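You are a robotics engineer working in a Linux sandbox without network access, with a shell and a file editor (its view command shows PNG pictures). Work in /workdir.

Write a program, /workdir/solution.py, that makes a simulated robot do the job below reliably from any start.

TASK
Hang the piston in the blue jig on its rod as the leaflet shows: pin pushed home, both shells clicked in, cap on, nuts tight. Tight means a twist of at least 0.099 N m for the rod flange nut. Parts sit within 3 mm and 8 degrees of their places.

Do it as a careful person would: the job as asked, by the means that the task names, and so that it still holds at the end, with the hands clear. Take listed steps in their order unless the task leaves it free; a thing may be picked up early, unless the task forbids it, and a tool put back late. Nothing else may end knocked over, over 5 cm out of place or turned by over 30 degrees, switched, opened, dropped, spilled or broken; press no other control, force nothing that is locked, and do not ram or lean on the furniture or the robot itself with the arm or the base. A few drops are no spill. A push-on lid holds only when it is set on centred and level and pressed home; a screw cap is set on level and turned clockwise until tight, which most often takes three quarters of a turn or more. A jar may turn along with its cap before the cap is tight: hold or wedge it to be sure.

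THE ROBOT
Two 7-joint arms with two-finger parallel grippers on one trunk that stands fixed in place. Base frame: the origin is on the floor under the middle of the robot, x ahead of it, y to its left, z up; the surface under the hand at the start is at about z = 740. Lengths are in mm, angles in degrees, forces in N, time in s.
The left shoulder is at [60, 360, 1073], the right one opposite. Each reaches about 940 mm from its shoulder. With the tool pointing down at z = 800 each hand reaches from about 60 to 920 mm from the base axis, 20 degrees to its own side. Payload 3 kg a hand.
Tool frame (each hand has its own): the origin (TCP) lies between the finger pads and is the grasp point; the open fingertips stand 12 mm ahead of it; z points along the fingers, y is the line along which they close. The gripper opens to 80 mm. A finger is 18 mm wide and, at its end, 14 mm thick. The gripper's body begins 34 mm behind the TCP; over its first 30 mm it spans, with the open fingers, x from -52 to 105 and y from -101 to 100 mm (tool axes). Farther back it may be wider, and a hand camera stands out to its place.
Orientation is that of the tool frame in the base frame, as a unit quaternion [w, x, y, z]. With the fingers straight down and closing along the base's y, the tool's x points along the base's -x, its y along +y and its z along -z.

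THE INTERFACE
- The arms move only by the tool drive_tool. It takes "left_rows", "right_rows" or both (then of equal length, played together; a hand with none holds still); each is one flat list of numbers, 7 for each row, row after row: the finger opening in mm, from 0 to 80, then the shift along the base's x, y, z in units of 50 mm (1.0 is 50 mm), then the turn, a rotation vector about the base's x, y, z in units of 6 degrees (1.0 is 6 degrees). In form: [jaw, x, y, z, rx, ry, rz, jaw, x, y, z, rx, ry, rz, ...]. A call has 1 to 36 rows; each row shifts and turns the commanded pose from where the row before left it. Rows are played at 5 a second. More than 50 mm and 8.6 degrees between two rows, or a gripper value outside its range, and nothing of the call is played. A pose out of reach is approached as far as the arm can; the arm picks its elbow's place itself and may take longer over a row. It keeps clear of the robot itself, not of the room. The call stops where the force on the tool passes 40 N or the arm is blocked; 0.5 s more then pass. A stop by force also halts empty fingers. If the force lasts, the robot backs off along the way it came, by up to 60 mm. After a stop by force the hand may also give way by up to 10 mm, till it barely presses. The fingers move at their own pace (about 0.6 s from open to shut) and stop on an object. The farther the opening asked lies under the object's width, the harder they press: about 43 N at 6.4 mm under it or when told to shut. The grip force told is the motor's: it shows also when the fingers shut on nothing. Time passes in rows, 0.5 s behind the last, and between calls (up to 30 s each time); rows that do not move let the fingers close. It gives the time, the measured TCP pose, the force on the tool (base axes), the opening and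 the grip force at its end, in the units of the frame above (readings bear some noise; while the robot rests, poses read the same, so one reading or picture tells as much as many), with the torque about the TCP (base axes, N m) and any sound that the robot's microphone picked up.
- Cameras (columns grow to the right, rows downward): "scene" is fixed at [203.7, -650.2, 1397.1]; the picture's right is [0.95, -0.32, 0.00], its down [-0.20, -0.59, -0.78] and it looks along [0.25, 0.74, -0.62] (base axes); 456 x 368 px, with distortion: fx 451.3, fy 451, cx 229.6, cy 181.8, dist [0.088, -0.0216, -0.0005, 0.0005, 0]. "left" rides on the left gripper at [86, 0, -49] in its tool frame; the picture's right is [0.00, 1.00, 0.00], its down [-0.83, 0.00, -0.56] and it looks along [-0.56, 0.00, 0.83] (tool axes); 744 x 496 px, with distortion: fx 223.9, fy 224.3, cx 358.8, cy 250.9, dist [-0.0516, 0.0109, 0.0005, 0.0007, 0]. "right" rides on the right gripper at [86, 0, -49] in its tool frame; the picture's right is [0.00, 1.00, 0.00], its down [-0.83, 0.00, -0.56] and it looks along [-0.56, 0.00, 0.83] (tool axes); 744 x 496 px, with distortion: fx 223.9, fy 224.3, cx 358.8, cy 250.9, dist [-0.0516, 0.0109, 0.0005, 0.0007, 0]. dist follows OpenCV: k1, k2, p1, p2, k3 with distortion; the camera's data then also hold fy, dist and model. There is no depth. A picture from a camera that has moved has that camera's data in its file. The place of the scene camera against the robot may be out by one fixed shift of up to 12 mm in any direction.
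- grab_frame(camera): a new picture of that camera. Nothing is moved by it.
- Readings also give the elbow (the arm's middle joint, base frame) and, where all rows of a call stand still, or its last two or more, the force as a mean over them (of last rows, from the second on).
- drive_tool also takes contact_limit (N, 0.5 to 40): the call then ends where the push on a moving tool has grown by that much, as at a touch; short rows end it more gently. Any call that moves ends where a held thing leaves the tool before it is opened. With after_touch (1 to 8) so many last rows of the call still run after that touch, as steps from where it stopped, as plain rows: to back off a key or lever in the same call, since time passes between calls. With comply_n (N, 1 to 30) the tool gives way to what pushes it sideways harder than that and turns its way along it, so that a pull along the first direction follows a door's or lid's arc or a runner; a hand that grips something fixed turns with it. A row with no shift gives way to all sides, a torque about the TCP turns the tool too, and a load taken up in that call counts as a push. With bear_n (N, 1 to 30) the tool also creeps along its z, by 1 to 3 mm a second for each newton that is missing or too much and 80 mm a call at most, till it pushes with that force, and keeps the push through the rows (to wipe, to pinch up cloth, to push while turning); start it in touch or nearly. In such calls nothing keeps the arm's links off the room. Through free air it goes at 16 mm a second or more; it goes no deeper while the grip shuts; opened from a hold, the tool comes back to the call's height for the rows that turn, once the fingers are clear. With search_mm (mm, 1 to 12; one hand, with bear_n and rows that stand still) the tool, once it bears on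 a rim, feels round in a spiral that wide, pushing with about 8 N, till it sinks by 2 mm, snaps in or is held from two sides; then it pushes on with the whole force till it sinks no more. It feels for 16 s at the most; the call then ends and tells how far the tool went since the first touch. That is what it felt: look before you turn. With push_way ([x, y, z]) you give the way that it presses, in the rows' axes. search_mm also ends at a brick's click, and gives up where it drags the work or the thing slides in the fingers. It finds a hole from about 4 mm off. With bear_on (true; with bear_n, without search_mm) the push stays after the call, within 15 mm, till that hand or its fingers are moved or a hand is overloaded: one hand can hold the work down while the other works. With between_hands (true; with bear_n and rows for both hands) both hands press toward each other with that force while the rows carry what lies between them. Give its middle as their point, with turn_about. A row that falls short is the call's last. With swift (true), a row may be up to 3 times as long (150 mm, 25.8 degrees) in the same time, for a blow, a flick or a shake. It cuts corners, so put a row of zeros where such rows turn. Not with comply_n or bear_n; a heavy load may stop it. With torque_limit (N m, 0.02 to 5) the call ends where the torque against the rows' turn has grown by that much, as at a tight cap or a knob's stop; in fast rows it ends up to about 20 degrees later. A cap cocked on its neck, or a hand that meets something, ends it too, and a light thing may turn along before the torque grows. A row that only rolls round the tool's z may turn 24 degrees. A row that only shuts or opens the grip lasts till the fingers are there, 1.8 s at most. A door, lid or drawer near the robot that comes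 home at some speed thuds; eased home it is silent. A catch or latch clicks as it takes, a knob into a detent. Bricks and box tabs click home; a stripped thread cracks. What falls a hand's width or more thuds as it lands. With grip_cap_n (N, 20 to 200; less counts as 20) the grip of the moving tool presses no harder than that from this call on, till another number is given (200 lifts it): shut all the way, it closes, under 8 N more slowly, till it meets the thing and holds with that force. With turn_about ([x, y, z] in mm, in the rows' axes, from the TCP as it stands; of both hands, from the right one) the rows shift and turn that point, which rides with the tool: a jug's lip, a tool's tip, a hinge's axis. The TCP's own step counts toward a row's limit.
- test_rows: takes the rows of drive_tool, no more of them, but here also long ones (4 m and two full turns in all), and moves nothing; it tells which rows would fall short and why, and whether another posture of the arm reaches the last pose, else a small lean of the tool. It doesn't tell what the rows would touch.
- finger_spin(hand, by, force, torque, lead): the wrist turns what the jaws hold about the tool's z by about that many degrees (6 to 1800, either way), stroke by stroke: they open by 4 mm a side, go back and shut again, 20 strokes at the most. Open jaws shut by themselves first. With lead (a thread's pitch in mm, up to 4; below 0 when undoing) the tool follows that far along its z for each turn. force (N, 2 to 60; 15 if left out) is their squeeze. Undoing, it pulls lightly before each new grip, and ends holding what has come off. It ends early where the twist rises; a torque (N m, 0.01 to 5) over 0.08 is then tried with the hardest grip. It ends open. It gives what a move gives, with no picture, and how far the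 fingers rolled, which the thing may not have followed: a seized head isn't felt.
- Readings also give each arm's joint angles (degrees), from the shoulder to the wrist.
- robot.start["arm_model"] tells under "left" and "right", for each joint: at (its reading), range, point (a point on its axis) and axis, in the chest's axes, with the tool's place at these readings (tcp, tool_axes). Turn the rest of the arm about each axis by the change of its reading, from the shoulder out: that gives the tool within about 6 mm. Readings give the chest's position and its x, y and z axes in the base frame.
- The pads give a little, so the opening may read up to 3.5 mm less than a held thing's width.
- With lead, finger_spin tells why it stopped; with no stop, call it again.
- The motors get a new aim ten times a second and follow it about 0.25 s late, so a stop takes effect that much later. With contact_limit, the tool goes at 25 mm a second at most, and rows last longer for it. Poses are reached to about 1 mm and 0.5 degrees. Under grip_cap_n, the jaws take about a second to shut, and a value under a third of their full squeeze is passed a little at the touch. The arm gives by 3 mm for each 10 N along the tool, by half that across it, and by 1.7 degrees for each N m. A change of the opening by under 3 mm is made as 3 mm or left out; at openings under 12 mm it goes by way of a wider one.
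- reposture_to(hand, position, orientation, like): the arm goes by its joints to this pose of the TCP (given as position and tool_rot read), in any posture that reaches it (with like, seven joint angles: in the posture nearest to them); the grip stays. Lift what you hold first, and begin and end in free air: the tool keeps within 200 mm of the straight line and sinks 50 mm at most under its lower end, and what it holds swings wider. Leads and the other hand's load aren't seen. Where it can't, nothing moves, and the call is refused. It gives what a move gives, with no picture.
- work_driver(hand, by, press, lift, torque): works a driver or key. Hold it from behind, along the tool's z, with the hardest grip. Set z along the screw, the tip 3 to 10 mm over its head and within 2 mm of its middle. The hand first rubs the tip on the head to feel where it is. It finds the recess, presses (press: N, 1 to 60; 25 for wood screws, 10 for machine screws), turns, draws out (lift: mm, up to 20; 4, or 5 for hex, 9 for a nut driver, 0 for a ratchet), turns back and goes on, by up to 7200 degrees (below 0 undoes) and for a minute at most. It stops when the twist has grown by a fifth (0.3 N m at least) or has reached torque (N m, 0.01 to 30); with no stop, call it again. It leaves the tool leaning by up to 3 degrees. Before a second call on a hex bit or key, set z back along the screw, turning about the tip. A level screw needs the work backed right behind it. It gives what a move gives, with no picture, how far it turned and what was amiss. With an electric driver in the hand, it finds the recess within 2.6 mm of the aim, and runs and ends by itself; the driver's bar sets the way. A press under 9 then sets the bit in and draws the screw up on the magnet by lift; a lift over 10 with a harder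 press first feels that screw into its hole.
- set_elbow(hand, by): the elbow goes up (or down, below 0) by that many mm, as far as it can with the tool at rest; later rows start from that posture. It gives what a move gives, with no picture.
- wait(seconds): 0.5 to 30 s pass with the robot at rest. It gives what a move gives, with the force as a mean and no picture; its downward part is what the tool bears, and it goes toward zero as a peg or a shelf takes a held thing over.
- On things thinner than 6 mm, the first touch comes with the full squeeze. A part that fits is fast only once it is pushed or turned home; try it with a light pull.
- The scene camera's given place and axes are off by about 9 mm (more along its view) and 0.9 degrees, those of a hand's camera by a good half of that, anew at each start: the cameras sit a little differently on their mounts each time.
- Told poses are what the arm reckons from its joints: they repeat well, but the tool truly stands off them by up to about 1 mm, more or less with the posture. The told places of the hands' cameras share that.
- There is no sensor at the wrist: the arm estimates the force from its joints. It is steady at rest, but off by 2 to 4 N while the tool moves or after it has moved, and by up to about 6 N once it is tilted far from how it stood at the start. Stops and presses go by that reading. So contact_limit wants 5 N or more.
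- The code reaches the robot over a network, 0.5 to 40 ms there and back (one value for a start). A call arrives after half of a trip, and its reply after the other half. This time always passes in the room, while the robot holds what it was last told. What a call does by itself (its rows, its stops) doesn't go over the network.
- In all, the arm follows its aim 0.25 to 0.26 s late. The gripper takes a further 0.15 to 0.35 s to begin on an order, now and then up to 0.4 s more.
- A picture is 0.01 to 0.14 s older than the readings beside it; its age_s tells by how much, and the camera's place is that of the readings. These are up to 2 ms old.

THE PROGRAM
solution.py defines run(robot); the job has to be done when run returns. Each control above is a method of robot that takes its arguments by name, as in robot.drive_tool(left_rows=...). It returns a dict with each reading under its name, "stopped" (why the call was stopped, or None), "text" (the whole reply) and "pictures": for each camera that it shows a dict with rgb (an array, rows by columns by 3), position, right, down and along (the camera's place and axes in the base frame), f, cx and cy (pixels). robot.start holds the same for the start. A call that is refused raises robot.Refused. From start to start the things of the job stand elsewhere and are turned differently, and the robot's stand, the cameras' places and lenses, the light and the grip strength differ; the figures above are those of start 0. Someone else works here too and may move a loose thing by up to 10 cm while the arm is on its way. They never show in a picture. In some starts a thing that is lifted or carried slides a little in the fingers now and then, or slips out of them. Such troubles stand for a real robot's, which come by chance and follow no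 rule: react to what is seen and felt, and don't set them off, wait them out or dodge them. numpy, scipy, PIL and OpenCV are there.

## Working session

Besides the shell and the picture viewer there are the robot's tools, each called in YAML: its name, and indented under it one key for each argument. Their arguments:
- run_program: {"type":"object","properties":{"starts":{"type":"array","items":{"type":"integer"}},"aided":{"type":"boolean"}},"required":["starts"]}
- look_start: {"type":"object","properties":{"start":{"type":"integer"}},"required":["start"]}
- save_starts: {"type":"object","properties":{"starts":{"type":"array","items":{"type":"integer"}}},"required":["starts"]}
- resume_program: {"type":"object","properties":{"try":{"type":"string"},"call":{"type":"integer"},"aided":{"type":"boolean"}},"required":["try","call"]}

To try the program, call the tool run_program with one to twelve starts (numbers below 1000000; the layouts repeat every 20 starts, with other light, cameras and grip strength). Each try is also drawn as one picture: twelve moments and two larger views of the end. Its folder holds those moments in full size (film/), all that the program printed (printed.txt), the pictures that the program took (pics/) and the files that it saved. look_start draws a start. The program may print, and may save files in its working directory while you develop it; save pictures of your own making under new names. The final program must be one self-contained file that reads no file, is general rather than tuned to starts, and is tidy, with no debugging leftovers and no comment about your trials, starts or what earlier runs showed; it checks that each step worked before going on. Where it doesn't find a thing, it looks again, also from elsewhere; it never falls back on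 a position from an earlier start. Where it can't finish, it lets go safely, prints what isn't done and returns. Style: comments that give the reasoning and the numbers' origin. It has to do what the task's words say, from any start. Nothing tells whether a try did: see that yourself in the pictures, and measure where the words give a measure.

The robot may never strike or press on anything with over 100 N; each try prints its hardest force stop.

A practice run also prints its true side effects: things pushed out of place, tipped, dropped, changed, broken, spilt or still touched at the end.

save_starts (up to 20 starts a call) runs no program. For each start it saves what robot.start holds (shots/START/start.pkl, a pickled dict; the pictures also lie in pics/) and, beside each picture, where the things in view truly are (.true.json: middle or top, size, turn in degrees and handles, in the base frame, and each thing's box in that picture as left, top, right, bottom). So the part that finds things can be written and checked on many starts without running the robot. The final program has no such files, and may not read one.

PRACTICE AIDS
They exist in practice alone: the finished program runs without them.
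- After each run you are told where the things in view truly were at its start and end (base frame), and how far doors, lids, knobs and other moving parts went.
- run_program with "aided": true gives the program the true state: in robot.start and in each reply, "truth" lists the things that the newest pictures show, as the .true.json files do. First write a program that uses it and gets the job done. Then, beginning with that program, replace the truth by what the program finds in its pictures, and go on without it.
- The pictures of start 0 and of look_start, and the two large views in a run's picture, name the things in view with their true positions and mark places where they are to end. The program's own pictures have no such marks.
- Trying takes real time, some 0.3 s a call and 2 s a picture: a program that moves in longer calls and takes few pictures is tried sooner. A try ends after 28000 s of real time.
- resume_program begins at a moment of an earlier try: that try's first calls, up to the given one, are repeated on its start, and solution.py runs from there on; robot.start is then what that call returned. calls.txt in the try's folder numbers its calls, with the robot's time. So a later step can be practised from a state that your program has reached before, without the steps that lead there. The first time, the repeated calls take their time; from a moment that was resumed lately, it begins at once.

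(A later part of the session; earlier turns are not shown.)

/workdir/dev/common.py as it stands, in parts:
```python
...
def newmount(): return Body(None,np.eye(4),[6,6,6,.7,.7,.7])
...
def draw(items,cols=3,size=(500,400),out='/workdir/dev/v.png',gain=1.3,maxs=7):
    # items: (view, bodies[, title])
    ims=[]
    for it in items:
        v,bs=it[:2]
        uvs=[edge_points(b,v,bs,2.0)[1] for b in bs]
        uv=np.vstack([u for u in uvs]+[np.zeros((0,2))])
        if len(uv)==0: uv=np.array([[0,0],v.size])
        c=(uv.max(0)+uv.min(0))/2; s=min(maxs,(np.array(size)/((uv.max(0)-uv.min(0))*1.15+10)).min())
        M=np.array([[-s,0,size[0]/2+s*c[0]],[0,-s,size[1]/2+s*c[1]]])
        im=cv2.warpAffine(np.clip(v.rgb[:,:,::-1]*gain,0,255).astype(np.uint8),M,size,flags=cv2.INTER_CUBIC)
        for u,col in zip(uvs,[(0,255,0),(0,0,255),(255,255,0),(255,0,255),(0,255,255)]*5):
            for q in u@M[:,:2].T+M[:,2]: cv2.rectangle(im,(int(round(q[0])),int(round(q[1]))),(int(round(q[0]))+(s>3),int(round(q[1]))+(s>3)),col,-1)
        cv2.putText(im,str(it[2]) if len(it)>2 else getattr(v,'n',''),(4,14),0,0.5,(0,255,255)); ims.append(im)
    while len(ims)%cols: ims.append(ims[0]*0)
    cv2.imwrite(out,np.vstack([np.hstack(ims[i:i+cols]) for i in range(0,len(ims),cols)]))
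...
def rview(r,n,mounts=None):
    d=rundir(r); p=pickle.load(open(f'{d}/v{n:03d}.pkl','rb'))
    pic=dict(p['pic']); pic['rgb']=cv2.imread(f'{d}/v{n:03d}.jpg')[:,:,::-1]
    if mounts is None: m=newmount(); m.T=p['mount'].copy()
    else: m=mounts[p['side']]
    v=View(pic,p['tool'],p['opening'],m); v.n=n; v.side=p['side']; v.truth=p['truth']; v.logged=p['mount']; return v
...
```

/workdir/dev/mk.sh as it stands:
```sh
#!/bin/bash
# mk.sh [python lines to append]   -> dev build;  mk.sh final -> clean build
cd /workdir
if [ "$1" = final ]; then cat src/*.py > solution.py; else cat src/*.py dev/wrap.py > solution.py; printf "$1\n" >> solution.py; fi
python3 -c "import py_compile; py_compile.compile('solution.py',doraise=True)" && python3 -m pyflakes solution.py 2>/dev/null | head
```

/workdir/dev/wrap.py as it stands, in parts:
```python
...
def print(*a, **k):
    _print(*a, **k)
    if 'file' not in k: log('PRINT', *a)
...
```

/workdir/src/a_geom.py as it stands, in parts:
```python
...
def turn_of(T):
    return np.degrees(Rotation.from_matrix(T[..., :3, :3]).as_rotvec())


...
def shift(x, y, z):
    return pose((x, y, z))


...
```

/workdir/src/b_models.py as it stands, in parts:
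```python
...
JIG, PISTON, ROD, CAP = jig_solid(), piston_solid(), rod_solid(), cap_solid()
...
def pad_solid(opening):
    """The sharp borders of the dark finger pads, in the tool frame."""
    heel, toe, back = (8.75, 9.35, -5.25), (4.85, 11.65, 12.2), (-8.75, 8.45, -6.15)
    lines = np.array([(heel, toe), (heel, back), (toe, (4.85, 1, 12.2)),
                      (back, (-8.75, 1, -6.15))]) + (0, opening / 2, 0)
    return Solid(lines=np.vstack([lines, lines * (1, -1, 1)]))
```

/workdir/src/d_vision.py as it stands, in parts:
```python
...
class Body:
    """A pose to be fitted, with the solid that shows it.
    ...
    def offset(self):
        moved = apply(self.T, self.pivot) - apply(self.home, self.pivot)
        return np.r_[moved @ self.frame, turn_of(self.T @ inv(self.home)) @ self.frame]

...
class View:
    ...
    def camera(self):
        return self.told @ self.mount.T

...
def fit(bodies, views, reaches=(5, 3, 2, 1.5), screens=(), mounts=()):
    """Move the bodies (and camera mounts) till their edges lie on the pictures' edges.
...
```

View /workdir/dev/v.png

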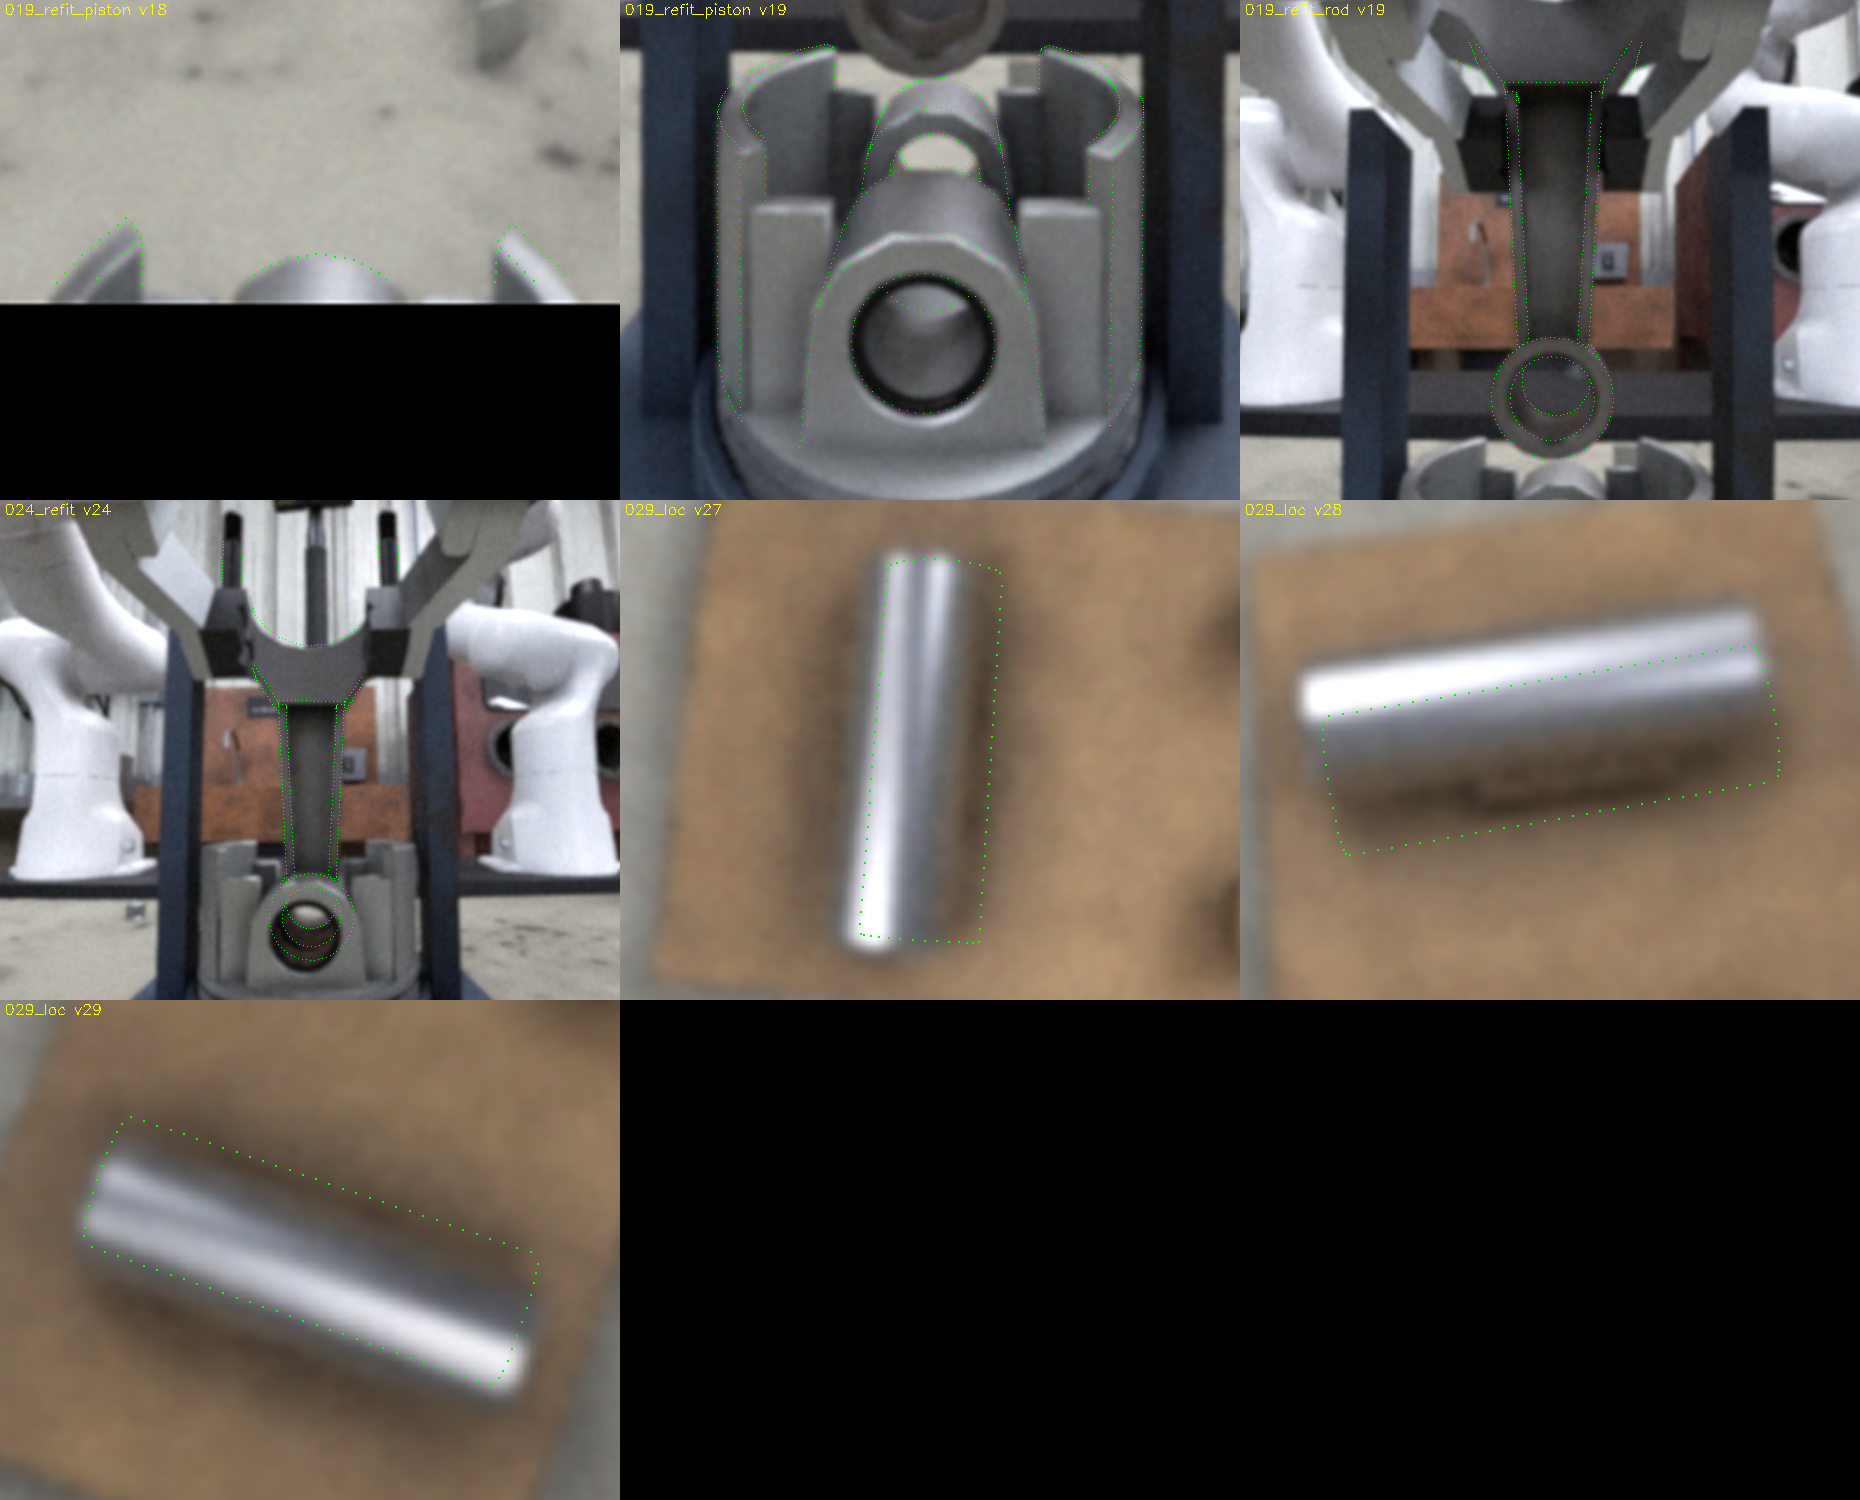

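```bash
cd /workdir && cat > dev/t_bias.py <<'EOF'
exec(open('/workdir/dev/common.py').read())
r=sys.argv[1]; P=np.array([float(x) for x in sys.argv[2].split(',')]); ns=[int(x) for x in sys.argv[3].split(',')]
vs=[rview(r,n) for n in ns]
print('logged mount',vs[0].logged[:3,3],turn_of(vs[0].logged))
for v in vs:
    out=[]
    jig=Body(JIG,shift(*P,740),(3,3,3,.01,.01,1)); pis=Body(PISTON,shift(*P,783),(3,3,3,.01,.01,2))
    fit([jig,pis],[v],(4,3,2,1.5))
    pads=Body(pad_solid(v.opening),np.eye(4),(2,2,2,.01,.01,.01),held=True); fit([pads],[v],(3,2,1.5))
    print(v.n,v.side,'cam',(v.camera[:3,3]-[*P,783]).round(),'jig',jig.offset()[[0,1,2,5]],round(jig.score,2),'piston',pis.offset()[[0,1,2,5]],round(pis.score,2),'pads',pads.offset()[:3],round(pads.score,2),v.opening)
m={'right':newmount(),'left':newmount()}
for v in vs: m[v.side].T=v.logged.copy(); v.mount=m[v.side]
jig=Body(JIG,shift(*P,740)); pis=Body(PISTON,shift(*P,783),(.3,.3,.01,.01,.01,2))
ms=list({v.side:v.mount for v in vs}.values())
fit([jig,pis],vs,(4,3,2,1.5,1.5),mounts=ms); print([x.offset() for x in ms],pis.offset())
for v in vs:
    jig=Body(JIG,shift(*P,740),(3,3,3,.01,.01,1)); pis=Body(PISTON,shift(*P,783),(3,3,3,.01,.01,2))
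    fit([jig,pis],[v],(4,3,2,1.5))
    pads=Body(pad_solid(v.opening),np.eye(4),(2,2,2,.01,.01,.01),held=True); fit([pads],[v],(3,2,1.5))
    print(v.n,'jig',jig.offset()[[0,1,2,5]],round(jig.score,2),'piston',pis.offset()[[0,1,2,5]],round(pis.score,2),'pads',pads.offset()[:3],round(pads.score,2))
EOF
python3 dev/t_bias.py 020 500,0 9,10,11,12,13,14,15,17,18,19,21,23,24,25,26,27,28,29
```

```text
logged mount [ -3.   4. -11.] [0. 0. 0.]
9 right cam [-107. -116.  249.] jig [-0.07 -1.89  0.34 -0.09] 0.63 piston [ 1.3  -1.22 -0.65  0.4 ] 0.46 pads [0.12 0.22 0.12] 0.72 80.0
10 right cam [-107. -267.  249.] jig [ 1.19 -1.3  -1.38 -0.05] 0.67 piston [ 2.14 -0.46 -2.92 -0.57] 0.42 pads [0.15 0.22 0.14] 0.72 80.0
11 right cam [  26. -273.  249.] jig [ 3.21 -0.8   1.78 -0.29] 0.62 piston [ 2.28 -0.48  0.23  0.05] 0.36 pads [0.14 0.08 0.16] 0.67 80.0
12 right cam [  25. -129.  259.] jig [ 2.7  -1.17  2.21  0.22] 0.59 piston [ 1.99 -2.15  4.87  0.17] 0.41 pads [0.15 0.09 0.28] 0.8 80.0
13 right cam [ -20. -177.  248.] jig [ 1.88  0.12 -2.41 -0.14] 0.66 piston [ 2.31 -0.57 -2.17  0.82] 0.45 pads [0.18 0.16 0.21] 0.75 80.0
14 right cam [-83. 184.  93.] jig [-0.25  1.18  0.81  0.2 ] 0.53 piston [ 1.53  0.02  0.87 -0.31] 0.09 pads [-1.2   0.06  0.9 ] 0.67 41.0
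15 right cam [-19. 212.  78.] jig [1.96 1.24 1.07 0.37] 0.56 piston [-0.21  1.14 -0.62  1.3 ] 0.22 pads [-1.2   0.04  0.86] 0.78 41.0
17 right cam [-114.  159.  110.] jig [ 0.66 -0.05  1.68  0.14] 0.55 piston [ 0.67  0.43 -0.37 -0.66] 0.36 pads [-1.16  0.05  0.77] 0.7 41.0
18 right cam [ 80.   5. 126.] jig [ 2.01  0.22 -1.52  0.03] 0.64 piston [ 1.65 -1.65  0.73 -3.9 ] 0.29 pads [-2.13  0.1   1.49] 0.7 22.8
19 right cam [105.   4.  58.] jig [ 1.87  0.68 -1.14  0.69] 0.65 piston [ 1.98  0.48 -0.64 -0.08] 0.58 pads [-2.11  0.09  1.52] 0.7 22.8
21 right cam [108.   5.  61.] jig [ 1.8   0.35 -1.55  0.1 ] 0.66 piston [ 2.53  0.16 -0.02 -0.38] 0.53 pads [-2.11  0.16  1.49] 0.68 22.7
23 right cam [106.   5.  58.] jig [ 1.59  0.44 -1.54  0.4 ] 0.67 piston [ 2.11  0.05 -0.51 -0.62] 0.55 pads [-2.14  0.1   1.53] 0.68 22.7
24 right cam [139.   3.  29.] jig [ 1.44 -0.01 -0.77  0.53] 0.63 piston [ 3.12  0.45 -0.06 -1.02] 0.53 pads [-1.26 -0.12  0.83] 0.64 30.7
25 right cam [  29. -110.   89.] jig [-0.17  0.26 -0.07  0.04] 0.65 piston [0. 0. 0. 0.] 0.0 pads [-1.21  0.03  0.81] 0.77 41.7
26 right cam [ -32. -104.   50.] jig [-0.14  0.58 -0.11 -0.01] 0.56 piston [ 0.42  0.89  0.35 -0.16] 0.31 pads [-1.19  0.01  0.79] 0.75 41.7
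27 right cam [  89. -118.  167.] jig [ 0.33 -0.14  0.51  0.18] 0.61 piston [-0.34 -0.07  0.32 -0.39] 0.46 pads [-0.13  0.03  0.05] 0.76 79.6
28 right cam [  96. -205.  145.] jig [ 0.22  0.17 -0.41 -0.17] 0.6 piston [ 2.39 -0.43  0.49 -1.2 ] 0.29 pads [-0.   -0.04 -0.02] 0.67 79.6
29 right cam [104. -89. 167.] jig [0.66 0.61 0.1  0.01] 0.52 piston [-0.33  0.74 -0.41  0.02] 0.48 pads [-0.12  0.02  0.11] 0.81 79.6
[array([-4.72,  4.79, -9.17,  0.29,  0.88,  0.  ])] [ 0.82 -0.01 -0.   -0.   -0.   -0.21]
9 jig [ 0.22  0.36 -0.49  0.04] 0.64 piston [ 0.53  0.55 -0.32  0.34] 0.45 pads [-1.18  0.36  1.54] 0.73
10 jig [ 0.77  1.48 -0.48  0.15] 0.67 piston [ 0.73  0.21  0.25 -0.34] 0.43 pads [-1.19  0.36  1.56] 0.73
11 jig [ 0.17  0.4   0.71 -0.29] 0.69 piston [-0.34 -0.56  0.18  0.04] 0.38 pads [-1.1   0.23  1.58] 0.68
12 jig [ 0.39 -1.35  0.61 -0.02] 0.57 piston [ 0.33  0.15 -2.28 -0.06] 0.37 pads [-1.18  0.25  1.65] 0.79
13 jig [ 0.34  0.98 -1.76  0.16] 0.67 piston [ 0.48  0.51 -1.44  1.27] 0.46 pads [-1.16  0.33  1.59] 0.75
14 jig [-0.63  1.33  0.57  0.36] 0.52 piston [ 1.03  0.16  0.53 -0.34] 0.11 pads [-2.22  0.28  2.4 ] 0.67
15 jig [1.63 0.56 0.08 0.37] 0.56 piston [-0.37  1.96 -0.88 -3.97] 0.25 pads [-2.23  0.26  2.4 ] 0.78
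17 jig [ 0.65  0.13 -1.4   0.06] 0.56 piston [ 1.07 -0.1  -1.2  -0.93] 0.24 pads [-2.22  0.28  2.31] 0.7
18 jig [ 0.25  0.29 -1.48  0.62] 0.63 piston [-1.02  0.41 -2.28  0.54] 0.46 pads [-3.08  0.28  2.97] 0.7
19 jig [ 0.09  0.51 -0.99  1.08] 0.65 piston [ 0.14  0.28 -0.8   0.27] 0.58 pads [-3.07  0.28  3.01] 0.7
21 jig [ 0.03  0.13 -1.57  0.34] 0.66 piston [ 0.55 -0.12 -0.36 -0.13] 0.56 pads [-3.06  0.34  2.97] 0.68
23 jig [-0.19  0.3  -1.35  0.89] 0.66 piston [ 0.22 -0.18 -0.69 -0.33] 0.56 pads [-3.13  0.3   3.05] 0.68
24 jig [-0.23 -0.33 -0.64  0.68] 0.63 piston [ 1.36  0.13  0.1  -0.73] 0.53 pads [-2.26  0.08  2.32] 0.65
25 jig [ 0.63 -0.22 -0.08  0.25] 0.65 piston [0. 0. 0. 0.] 0.0 pads [-2.25  0.26  2.35] 0.77
26 jig [ 0.98  0.42 -0.94  0.24] 0.56 piston [ 0.43  0.72 -0.05 -0.21] 0.57 pads [-2.22  0.24  2.32] 0.77
27 jig [ 0.47  0.27 -0.18  0.3 ] 0.61 piston [ 0.08 -0.24 -0.17 -0.2 ] 0.46 pads [-1.18  0.32  1.59] 0.76
28 jig [ 0.16  0.1  -0.54  0.04] 0.6 piston [ 2.27 -0.52 -0.11 -1.26] 0.3 pads [-1.08  0.25  1.51] 0.67
29 jig [-1.49  1.28 -5.42  0.19] 0.52 piston [ 0.15  0.54 -2.35  0.14] 0.47 pads [-1.19  0.32  1.65] 0.8
```

```bash
cd /workdir && dev/mk.sh "
def run(robot):
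    job = Job(_Robot(robot)); _S['scene'] = job.scene
    for arm in job.hands.arms:
        arm.mount.T = mount_from_pads(arm.look())
        for w in (45, 22, 8):
            arm.set_jaw(w); arm.look()
"
```

```text
(no output)
```

run_program:
  starts: [1,2,3,4,5,7]
  aided: true

```text
start 1: the program ran to its end; ended at 7 s after 14 calls; force stops 0; side effects: none; picture: runs/021_start1/film.png
truly, at the start (base frame, mm): short connecting rod middle [677.0, 221.0, 751.0], turned -164.0 degrees; short wrist pin middle [656.0, -84.0, 757.0], turned -95.0 degrees; rod cap middle [517.0, -42.0, 754.0], turned -2.0 degrees; copper bearing shell middle [526.0, -141.0, 749.0], turned 108.0 degrees; silver bearing shell middle [473.0, -197.0, 749.0], turned 134.0 degrees; rod flange nut middle [453.0, 111.0, 746.0], turned -67.0 degrees; rod flange nut middle [785.0, -118.0, 746.0], turned -13.0 degrees; shell board middle [652.0, -124.0, 751.0], turned 175.0 degrees; scrap tray middle [680.0, -380.0, 755.0], turned -90.0 degrees; new piston middle [650.0, 50.0, 779.0], turned -180.0 degrees; wear plate middle [500.0, -495.0, 743.0], turned -90.0 degrees
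truly, at the end (base frame, mm): short connecting rod middle [677.0, 221.0, 751.0], turned -164.0 degrees; short wrist pin middle [656.0, -84.0, 757.0], turned -95.0 degrees; rod cap middle [517.0, -42.0, 754.0], turned -2.0 degrees; copper bearing shell middle [526.0, -141.0, 749.0], turned 108.0 degrees; silver bearing shell middle [473.0, -197.0, 749.0], turned 134.0 degrees; rod flange nut middle [453.0, 111.0, 746.0], turned -67.0 degrees; rod flange nut middle [785.0, -118.0, 746.0], turned -13.0 degrees; shell board middle [652.0, -124.0, 751.0], turned 175.0 degrees; scrap tray middle [680.0, -380.0, 755.0], turned -90.0 degrees; new piston middle [650.0, 50.0, 779.0], turned -180.0 degrees; wear plate middle [500.0, -495.0, 743.0], turned -90.0 degrees

start 2: the program ran to its end; ended at 8 s after 14 calls; force stops 0; side effects: none; picture: runs/021_start2/film.png
truly, at the start (base frame, mm): short connecting rod middle [380.0, 157.0, 751.0], turned -94.0 degrees; short wrist pin middle [414.0, -87.0, 757.0], turned -83.0 degrees; rod cap middle [523.0, 169.0, 754.0], turned -108.0 degrees; copper bearing shell middle [302.0, 68.0, 749.0], turned -92.0 degrees; silver bearing shell middle [559.0, -94.0, 749.0], turned -49.0 degrees; rod flange nut middle [319.0, -184.0, 746.0], turned 50.0 degrees; rod flange nut middle [336.0, -144.0, 746.0], turned -173.0 degrees; shell board middle [419.0, -127.0, 751.0], turned -173.0 degrees; leaflet middle [704.0, 46.0, 873.0], turned -89.0 degrees; new piston middle [450.0, 50.0, 779.0], turned -180.0 degrees; scrap tray middle [480.0, -380.0, 755.0], turned -90.0 degrees
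truly, at the end (base frame, mm): short connecting rod middle [380.0, 157.0, 751.0], turned -94.0 degrees; short wrist pin middle [414.0, -87.0, 757.0], turned -83.0 degrees; rod cap middle [523.0, 169.0, 754.0], turned -108.0 degrees; copper bearing shell middle [302.0, 68.0, 749.0], turned -92.0 degrees; silver bearing shell middle [559.0, -94.0, 749.0], turned -49.0 degrees; rod flange nut middle [319.0, -184.0, 746.0], turned 50.0 degrees; rod flange nut middle [336.0, -144.0, 746.0], turned -173.0 degrees; shell board middle [419.0, -127.0, 751.0], turned -173.0 degrees; leaflet middle [704.0, 46.0, 873.0], turned -89.0 degrees; new piston middle [450.0, 50.0, 779.0], turned -180.0 degrees; scrap tray middle [480.0, -380.0, 755.0], turned -90.0 degrees

start 3: the program ran to its end; ended at 8 s after 14 calls; force stops 0; side effects: none; picture: runs/021_start3/film.png
truly, at the start (base frame, mm): short connecting rod middle [484.0, 82.0, 751.0], turned 173.0 degrees; short wrist pin middle [487.0, -193.0, 757.0], turned -89.0 degrees; rod cap middle [691.0, 184.0, 754.0], turned 141.0 degrees; copper bearing shell middle [380.0, -230.0, 749.0], turned 49.0 degrees; silver bearing shell middle [449.0, -66.0, 749.0], turned 43.0 degrees; rod flange nut middle [566.0, -146.0, 746.0], turned 52.0 degrees; rod flange nut middle [620.0, -97.0, 746.0], turned -13.0 degrees; new piston middle [550.0, -50.0, 779.0], turned -180.0 degrees; shell board middle [488.0, -233.0, 751.0], turned -179.0 degrees; leaflet middle [807.0, -99.0, 873.0], turned -97.0 degrees; scrap tray middle [580.0, -480.0, 755.0], turned -90.0 degrees
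truly, at the end (base frame, mm): short connecting rod middle [484.0, 82.0, 751.0], turned 173.0 degrees; short wrist pin middle [487.0, -193.0, 757.0], turned -89.0 degrees; rod cap middle [691.0, 184.0, 754.0], turned 141.0 degrees; copper bearing shell middle [380.0, -230.0, 749.0], turned 49.0 degrees; silver bearing shell middle [449.0, -66.0, 749.0], turned 43.0 degrees; rod flange nut middle [566.0, -146.0, 746.0], turned 52.0 degrees; rod flange nut middle [620.0, -97.0, 746.0], turned -13.0 degrees; new piston middle [550.0, -50.0, 779.0], turned -180.0 degrees; shell board middle [488.0, -233.0, 751.0], turned -179.0 degrees; leaflet middle [807.0, -99.0, 873.0], turned -97.0 degrees; scrap tray middle [580.0, -480.0, 755.0], turned -90.0 degrees

start 4: the program ran to its end; ended at 8 s after 14 calls; force stops 0; side effects: none; picture: runs/021_start4/film.png
truly, at the start (base frame, mm): short connecting rod middle [735.0, 182.0, 751.0], turned 177.0 degrees; short wrist pin middle [797.0, -171.0, 757.0], turned -80.0 degrees; rod cap middle [599.0, 55.0, 754.0], turned 35.0 degrees; copper bearing shell middle [794.0, -93.0, 749.0], turned -74.0 degrees; silver bearing shell middle [613.0, -184.0, 749.0], turned 157.0 degrees; rod flange nut middle [719.0, -115.0, 746.0], turned -93.0 degrees; rod flange nut middle [606.0, -129.0, 746.0], turned 69.0 degrees; new piston middle [750.0, 0.0, 779.0], turned -180.0 degrees; shell board middle [804.0, -211.0, 751.0], turned -170.0 degrees; scrap tray middle [780.0, -430.0, 755.0], turned -90.0 degrees; wear plate middle [600.0, -545.0, 743.0], turned -90.0 degrees
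truly, at the end (base frame, mm): short connecting rod middle [735.0, 182.0, 751.0], turned 177.0 degrees; short wrist pin middle [797.0, -171.0, 757.0], turned -80.0 degrees; rod cap middle [599.0, 55.0, 754.0], turned 35.0 degrees; copper bearing shell middle [794.0, -93.0, 749.0], turned -74.0 degrees; silver bearing shell middle [613.0, -184.0, 749.0], turned 157.0 degrees; rod flange nut middle [719.0, -115.0, 746.0], turned -93.0 degrees; rod flange nut middle [606.0, -129.0, 746.0], turned 69.0 degrees; new piston middle [750.0, 0.0, 779.0], turned -180.0 degrees; shell board middle [804.0, -211.0, 751.0], turned -170.0 degrees; scrap tray middle [780.0, -430.0, 755.0], turned -90.0 degrees; wear plate middle [600.0, -545.0, 743.0], turned -90.0 degrees

start 5: the program ran to its end; ended at 7 s after 14 calls; force stops 0; side effects: none; picture: runs/021_start5/film.png
truly, at the start (base frame, mm): short connecting rod middle [481.0, 183.0, 751.0], turned -163.0 degrees; short wrist pin middle [513.0, -53.0, 757.0], turned -93.0 degrees; rod cap middle [630.0, 241.0, 754.0], turned -7.0 degrees; copper bearing shell middle [579.0, -267.0, 749.0], turned 9.0 degrees; silver bearing shell middle [355.0, -63.0, 749.0], turned 59.0 degrees; rod flange nut middle [666.0, -12.0, 746.0], turned 4.0 degrees; rod flange nut middle [614.0, 71.0, 746.0], turned 126.0 degrees; shell board middle [510.0, -93.0, 751.0], turned 177.0 degrees; new piston middle [550.0, 50.0, 779.0], turned -180.0 degrees; scrap tray middle [580.0, -380.0, 755.0], turned -90.0 degrees; leaflet middle [847.0, 18.0, 873.0], turned -86.0 degrees
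truly, at the end (base frame, mm): short connecting rod middle [481.0, 183.0, 751.0], turned -163.0 degrees; short wrist pin middle [513.0, -53.0, 757.0], turned -93.0 degrees; rod cap middle [630.0, 241.0, 754.0], turned -7.0 degrees; copper bearing shell middle [579.0, -267.0, 749.0], turned 9.0 degrees; silver bearing shell middle [355.0, -63.0, 749.0], turned 59.0 degrees; rod flange nut middle [666.0, -12.0, 746.0], turned 4.0 degrees; rod flange nut middle [614.0, 71.0, 746.0], turned 126.0 degrees; shell board middle [510.0, -93.0, 751.0], turned 177.0 degrees; new piston middle [550.0, 50.0, 779.0], turned -180.0 degrees; scrap tray middle [580.0, -380.0, 755.0], turned -90.0 degrees; leaflet middle [847.0, 18.0, 873.0], turned -86.0 degrees

start 7: the program ran to its end; ended at 8 s after 14 calls; force stops 0; side effects: none; picture: runs/021_start7/film.png
truly, at the start (base frame, mm): short connecting rod middle [428.0, 124.0, 751.0], turned -173.0 degrees; short wrist pin middle [581.0, -165.0, 757.0], turned -80.0 degrees; rod cap middle [604.0, 34.0, 754.0], turned -76.0 degrees; copper bearing shell middle [517.0, -89.0, 749.0], turned 87.0 degrees; silver bearing shell middle [431.0, -161.0, 749.0], turned -68.0 degrees; rod flange nut middle [301.0, -154.0, 746.0], turned 7.0 degrees; rod flange nut middle [445.0, -118.0, 746.0], turned 153.0 degrees; new piston middle [500.0, 0.0, 779.0], turned -180.0 degrees; shell board middle [588.0, -205.0, 751.0], turned -170.0 degrees; scrap tray middle [530.0, -430.0, 755.0], turned -90.0 degrees; leaflet middle [784.0, -10.0, 873.0], turned -85.0 degrees; wear plate middle [350.0, -545.0, 743.0], turned -90.0 degrees
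truly, at the end (base frame, mm): short connecting rod middle [428.0, 124.0, 751.0], turned -173.0 degrees; short wrist pin middle [581.0, -165.0, 757.0], turned -80.0 degrees; rod cap middle [604.0, 34.0, 754.0], turned -76.0 degrees; copper bearing shell middle [517.0, -89.0, 749.0], turned 87.0 degrees; silver bearing shell middle [431.0, -161.0, 749.0], turned -68.0 degrees; rod flange nut middle [301.0, -154.0, 746.0], turned 7.0 degrees; rod flange nut middle [445.0, -118.0, 746.0], turned 153.0 degrees; new piston middle [500.0, 0.0, 779.0], turned -180.0 degrees; shell board middle [588.0, -205.0, 751.0], turned -170.0 degrees; scrap tray middle [530.0, -430.0, 755.0], turned -90.0 degrees; leaflet middle [784.0, -10.0, 873.0], turned -85.0 degrees; wear plate middle [350.0, -545.0, 743.0], turned -90.0 degrees
```

```bash
cd /workdir && cat > dev/t_pad2.py <<'EOF'
exec(open('/workdir/dev/common.py').read())
import scipy.optimize as so
items=[]
for s in (1,2,3,4,5,7):
  for side,n0 in (('left',1),('right',5)):
    m={side:newmount()}; vs=[rview(f'021_start{s}',n0+k,m) for k in range(4)]
    m[side].T=vs[1].logged.copy(); M0=m[side].T.copy()
    res={}
    for dy in (0,-0.4,-0.8,-1.2):
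        z=[]
        for v in vs:
            m[side].T=M0.copy(); m[side].prior=np.array([6,6,6,.01,.01,.01])
            pads=Body(pad_solid(v.opening+2*dy),np.eye(4),held=True); fit([pads],[v],(4,3,2,1.5,1.5),mounts=[m[side]]); z.append(m[side].offset()[2])
        res[dy]=np.array(z)
    d=[res[k][0]-res[k][2] for k in res]; best=np.interp(0,d,list(res)) if d[0]<d[-1] else np.interp(0,d[::-1],list(res)[::-1])
    print(s,side,[round(v.opening,1) for v in vs],'dy0',res[0],'dy-.8',res[-0.8],'best dy %.2f'%best)
    if s in(1,3): items+=[(v,[Body(pad_solid(v.opening-2.4),np.eye(4),held=True)]) for v in vs[3:]]
draw(items,cols=2,size=(700,500),maxs=10,gain=2)
EOF
python3 dev/t_pad2.py
```

```text
1 left [80.0, 44.8, 22.0, 8.0] dy0 [-11.39 -12.05 -13.35 -15.1 ] dy-.8 [ -9.93  -9.94 -10.59 -11.12] best dy -1.07
1 right [80.0, 44.8, 22.0, 8.0] dy0 [11.39 10.61  9.43  8.37] dy-.8 [12.46 12.27 11.61 10.96] best dy -1.14
2 left [80.0, 45.0, 22.0, 8.1] dy0 [-0.9  -1.84 -3.22 -4.79] dy-.8 [ 0.43 -0.02 -0.52 -1.5 ] best dy -1.20
2 right [80.0, 45.0, 22.0, 8.1] dy0 [12.28 11.6  10.58  9.38] dy-.8 [13.38 13.25 12.78 11.73] best dy -1.20
3 left [80.0, 45.0, 22.0, 8.0] dy0 [8.78 8.   7.05 5.57] dy-.8 [9.94 9.65 9.33 8.74] best dy -1.14
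3 right [80.0, 45.0, 22.0, 8.0] dy0 [ -8.08  -8.96 -10.2  -11.44] dy-.8 [-6.52 -6.83 -7.17 -8.08] best dy -1.08
4 left [80.0, 45.0, 22.0, 8.0] dy0 [-5.73 -6.8  -8.1  -9.49] dy-.8 [-4.32 -4.77 -5.38 -6.64] best dy -1.20
4 right [80.0, 45.0, 22.0, 8.0] dy0 [3.97 3.12 1.87 0.76] dy-.8 [5.17 4.94 4.35 3.11] best dy -1.20
5 left [80.0, 45.0, 22.0, 8.0] dy0 [ 1.19  0.36 -0.8  -2.52] dy-.8 [2.46 2.21 1.8  1.29] best dy -1.10
5 right [80.0, 45.0, 22.0, 8.0] dy0 [3.29 2.46 1.61 0.37] dy-.8 [4.52 4.17 4.18 3.28] best dy -0.86
7 left [80.0, 45.1, 22.1, 8.1] dy0 [-13.05 -13.78 -15.1  -16.58] dy-.8 [-11.52 -11.45 -11.72 -11.99] best dy -0.92
7 right [80.0, 45.1, 22.1, 8.1] dy0 [4.11 3.12 2.13 0.49] dy-.8 [5.32 4.86 4.31 3.78] best dy -1.20Traceback (most recent call last):
  File "/workdir/dev/t_pad2.py", line 18, in <module>
    draw(items,cols=2,size=(700,500),maxs=10,gain=2)
    ~~~~^^^^^^^^^^^^^^^^^^^^^^^^^^^^^^^^^^^^^^^^^^^^
  File "<string>", line 30, in draw
cv2.error: OpenCV(4.12.0) :-1: error: (-5:Bad argument) in function 'putText'
> Overload resolution failed:
>  - Can't convert object to 'str' for 'text'
>  - Can't convert object to 'str' for 'text'
```

View /workdir/dev/v.png

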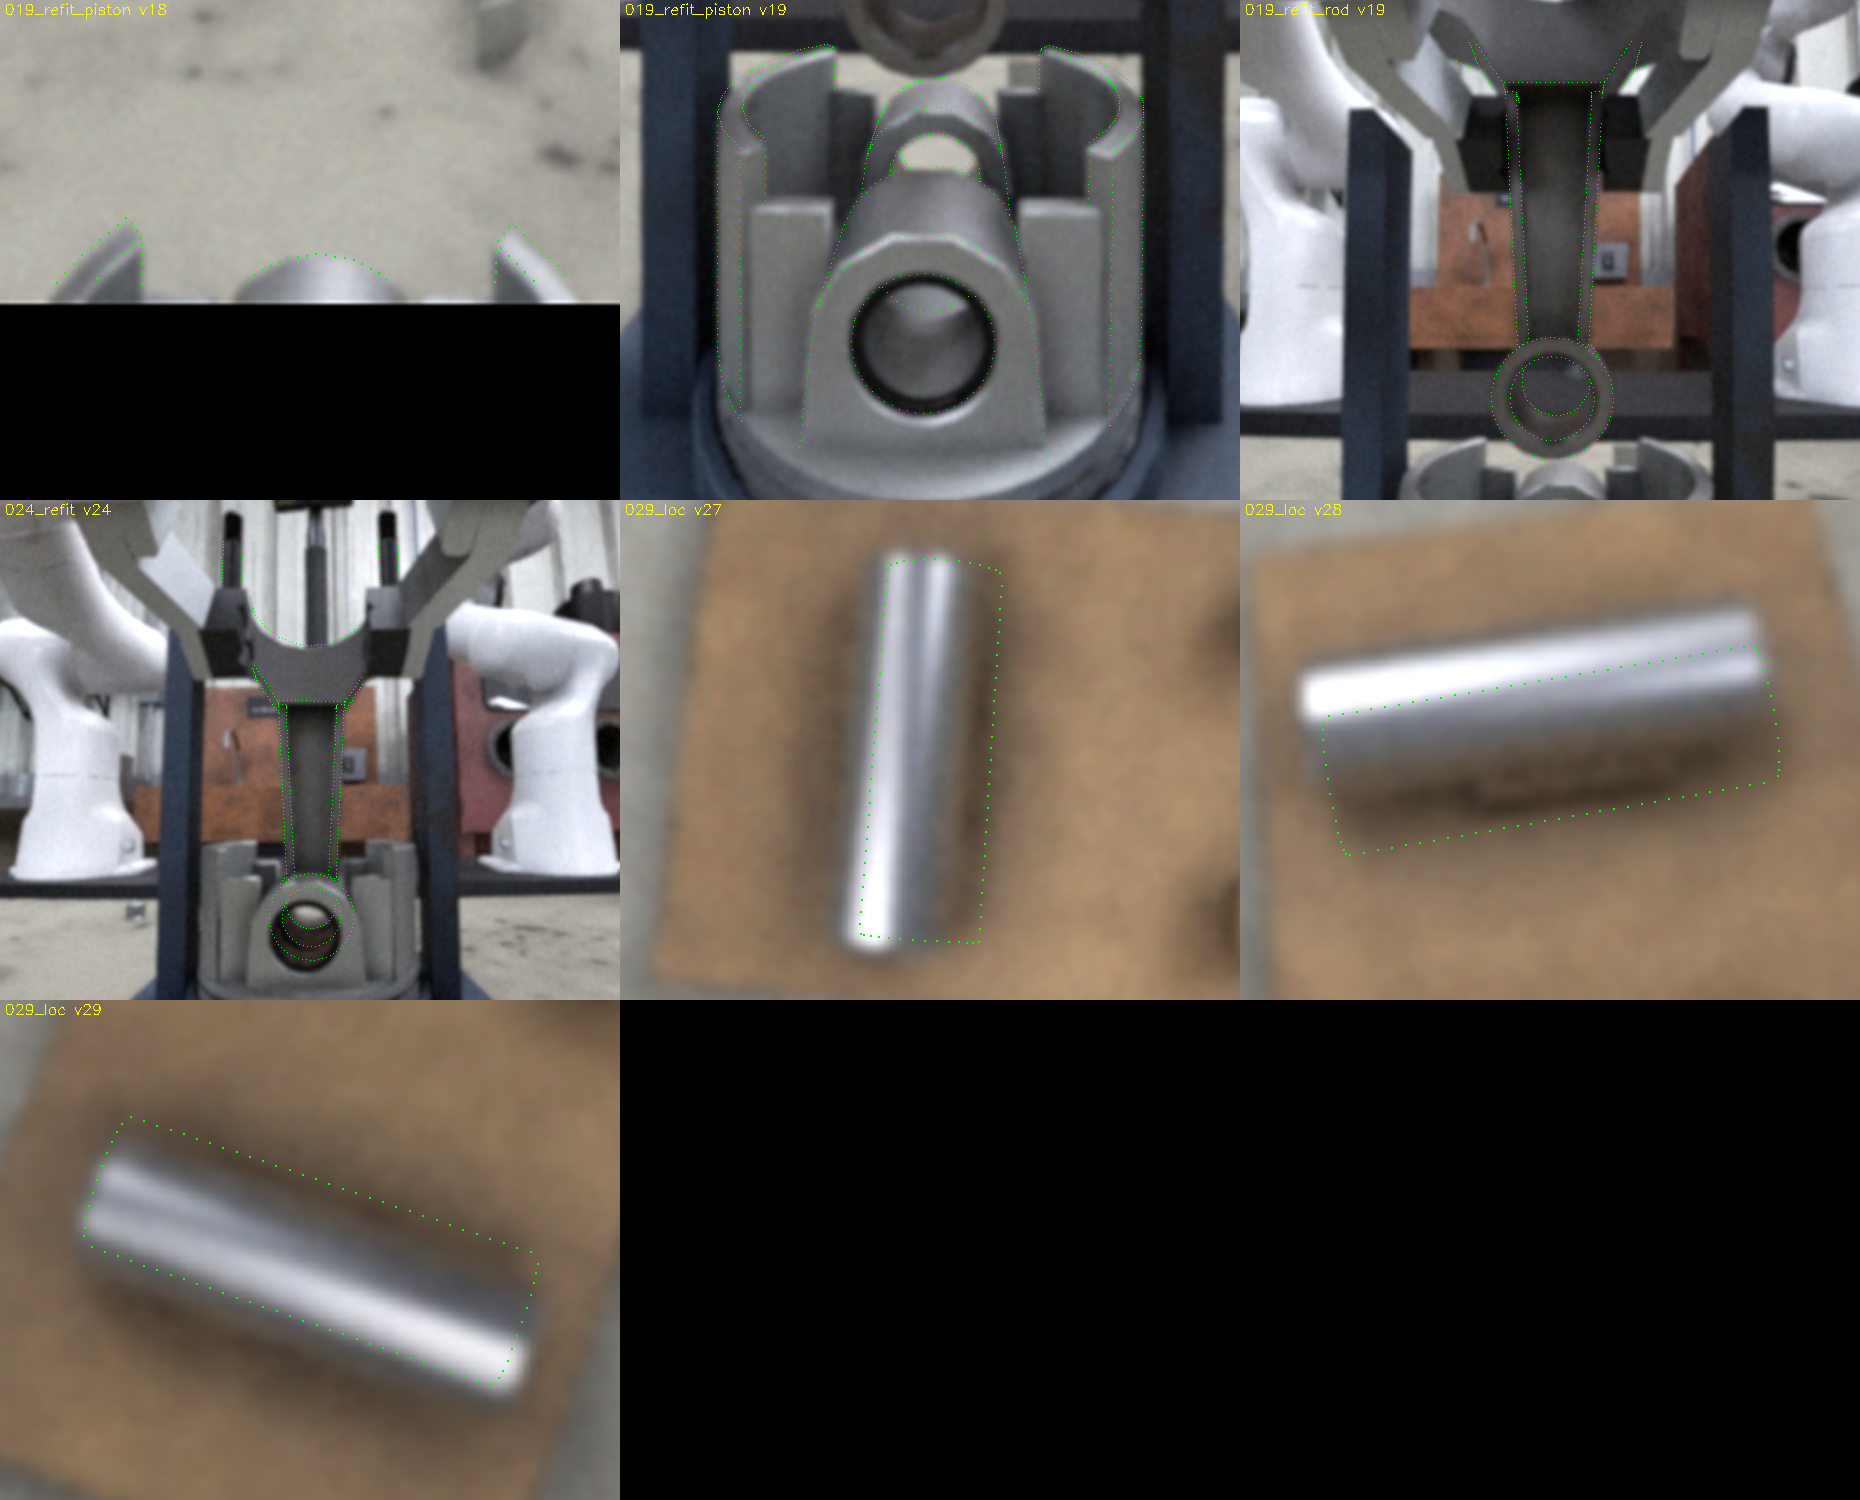

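```bash
cd /workdir && sed -i "s/else getattr(v,'n','')/else str(getattr(v,'n',''))/" dev/common.py && cat > dev/t_pad3.py <<'EOF'
exec(open('/workdir/dev/common.py').read())
items=[]
for s,side,n0 in ((1,'left',1),(3,'right',5)):
    m={side:newmount()}; vs=[rview(f'021_start{s}',n0+k,m) for k in range(4)]
    m[side].T=vs[1].logged.copy(); m[side].prior=np.array([6,6,6,.01,.01,.01])
    v=vs[0]; pads=Body(pad_solid(v.opening-2.2),np.eye(4),held=True); fit([pads],[v],(4,3,2,1.5,1.5),mounts=[m[side]])
    items+=[(v,[Body(pad_solid(v.opening-2.2),np.eye(4),held=True)]) for v in vs[2:]]
draw(items,cols=2,size=(800,450),maxs=10,gain=2)
EOF
python3 dev/t_pad3.py
```

```text
(no output)
```

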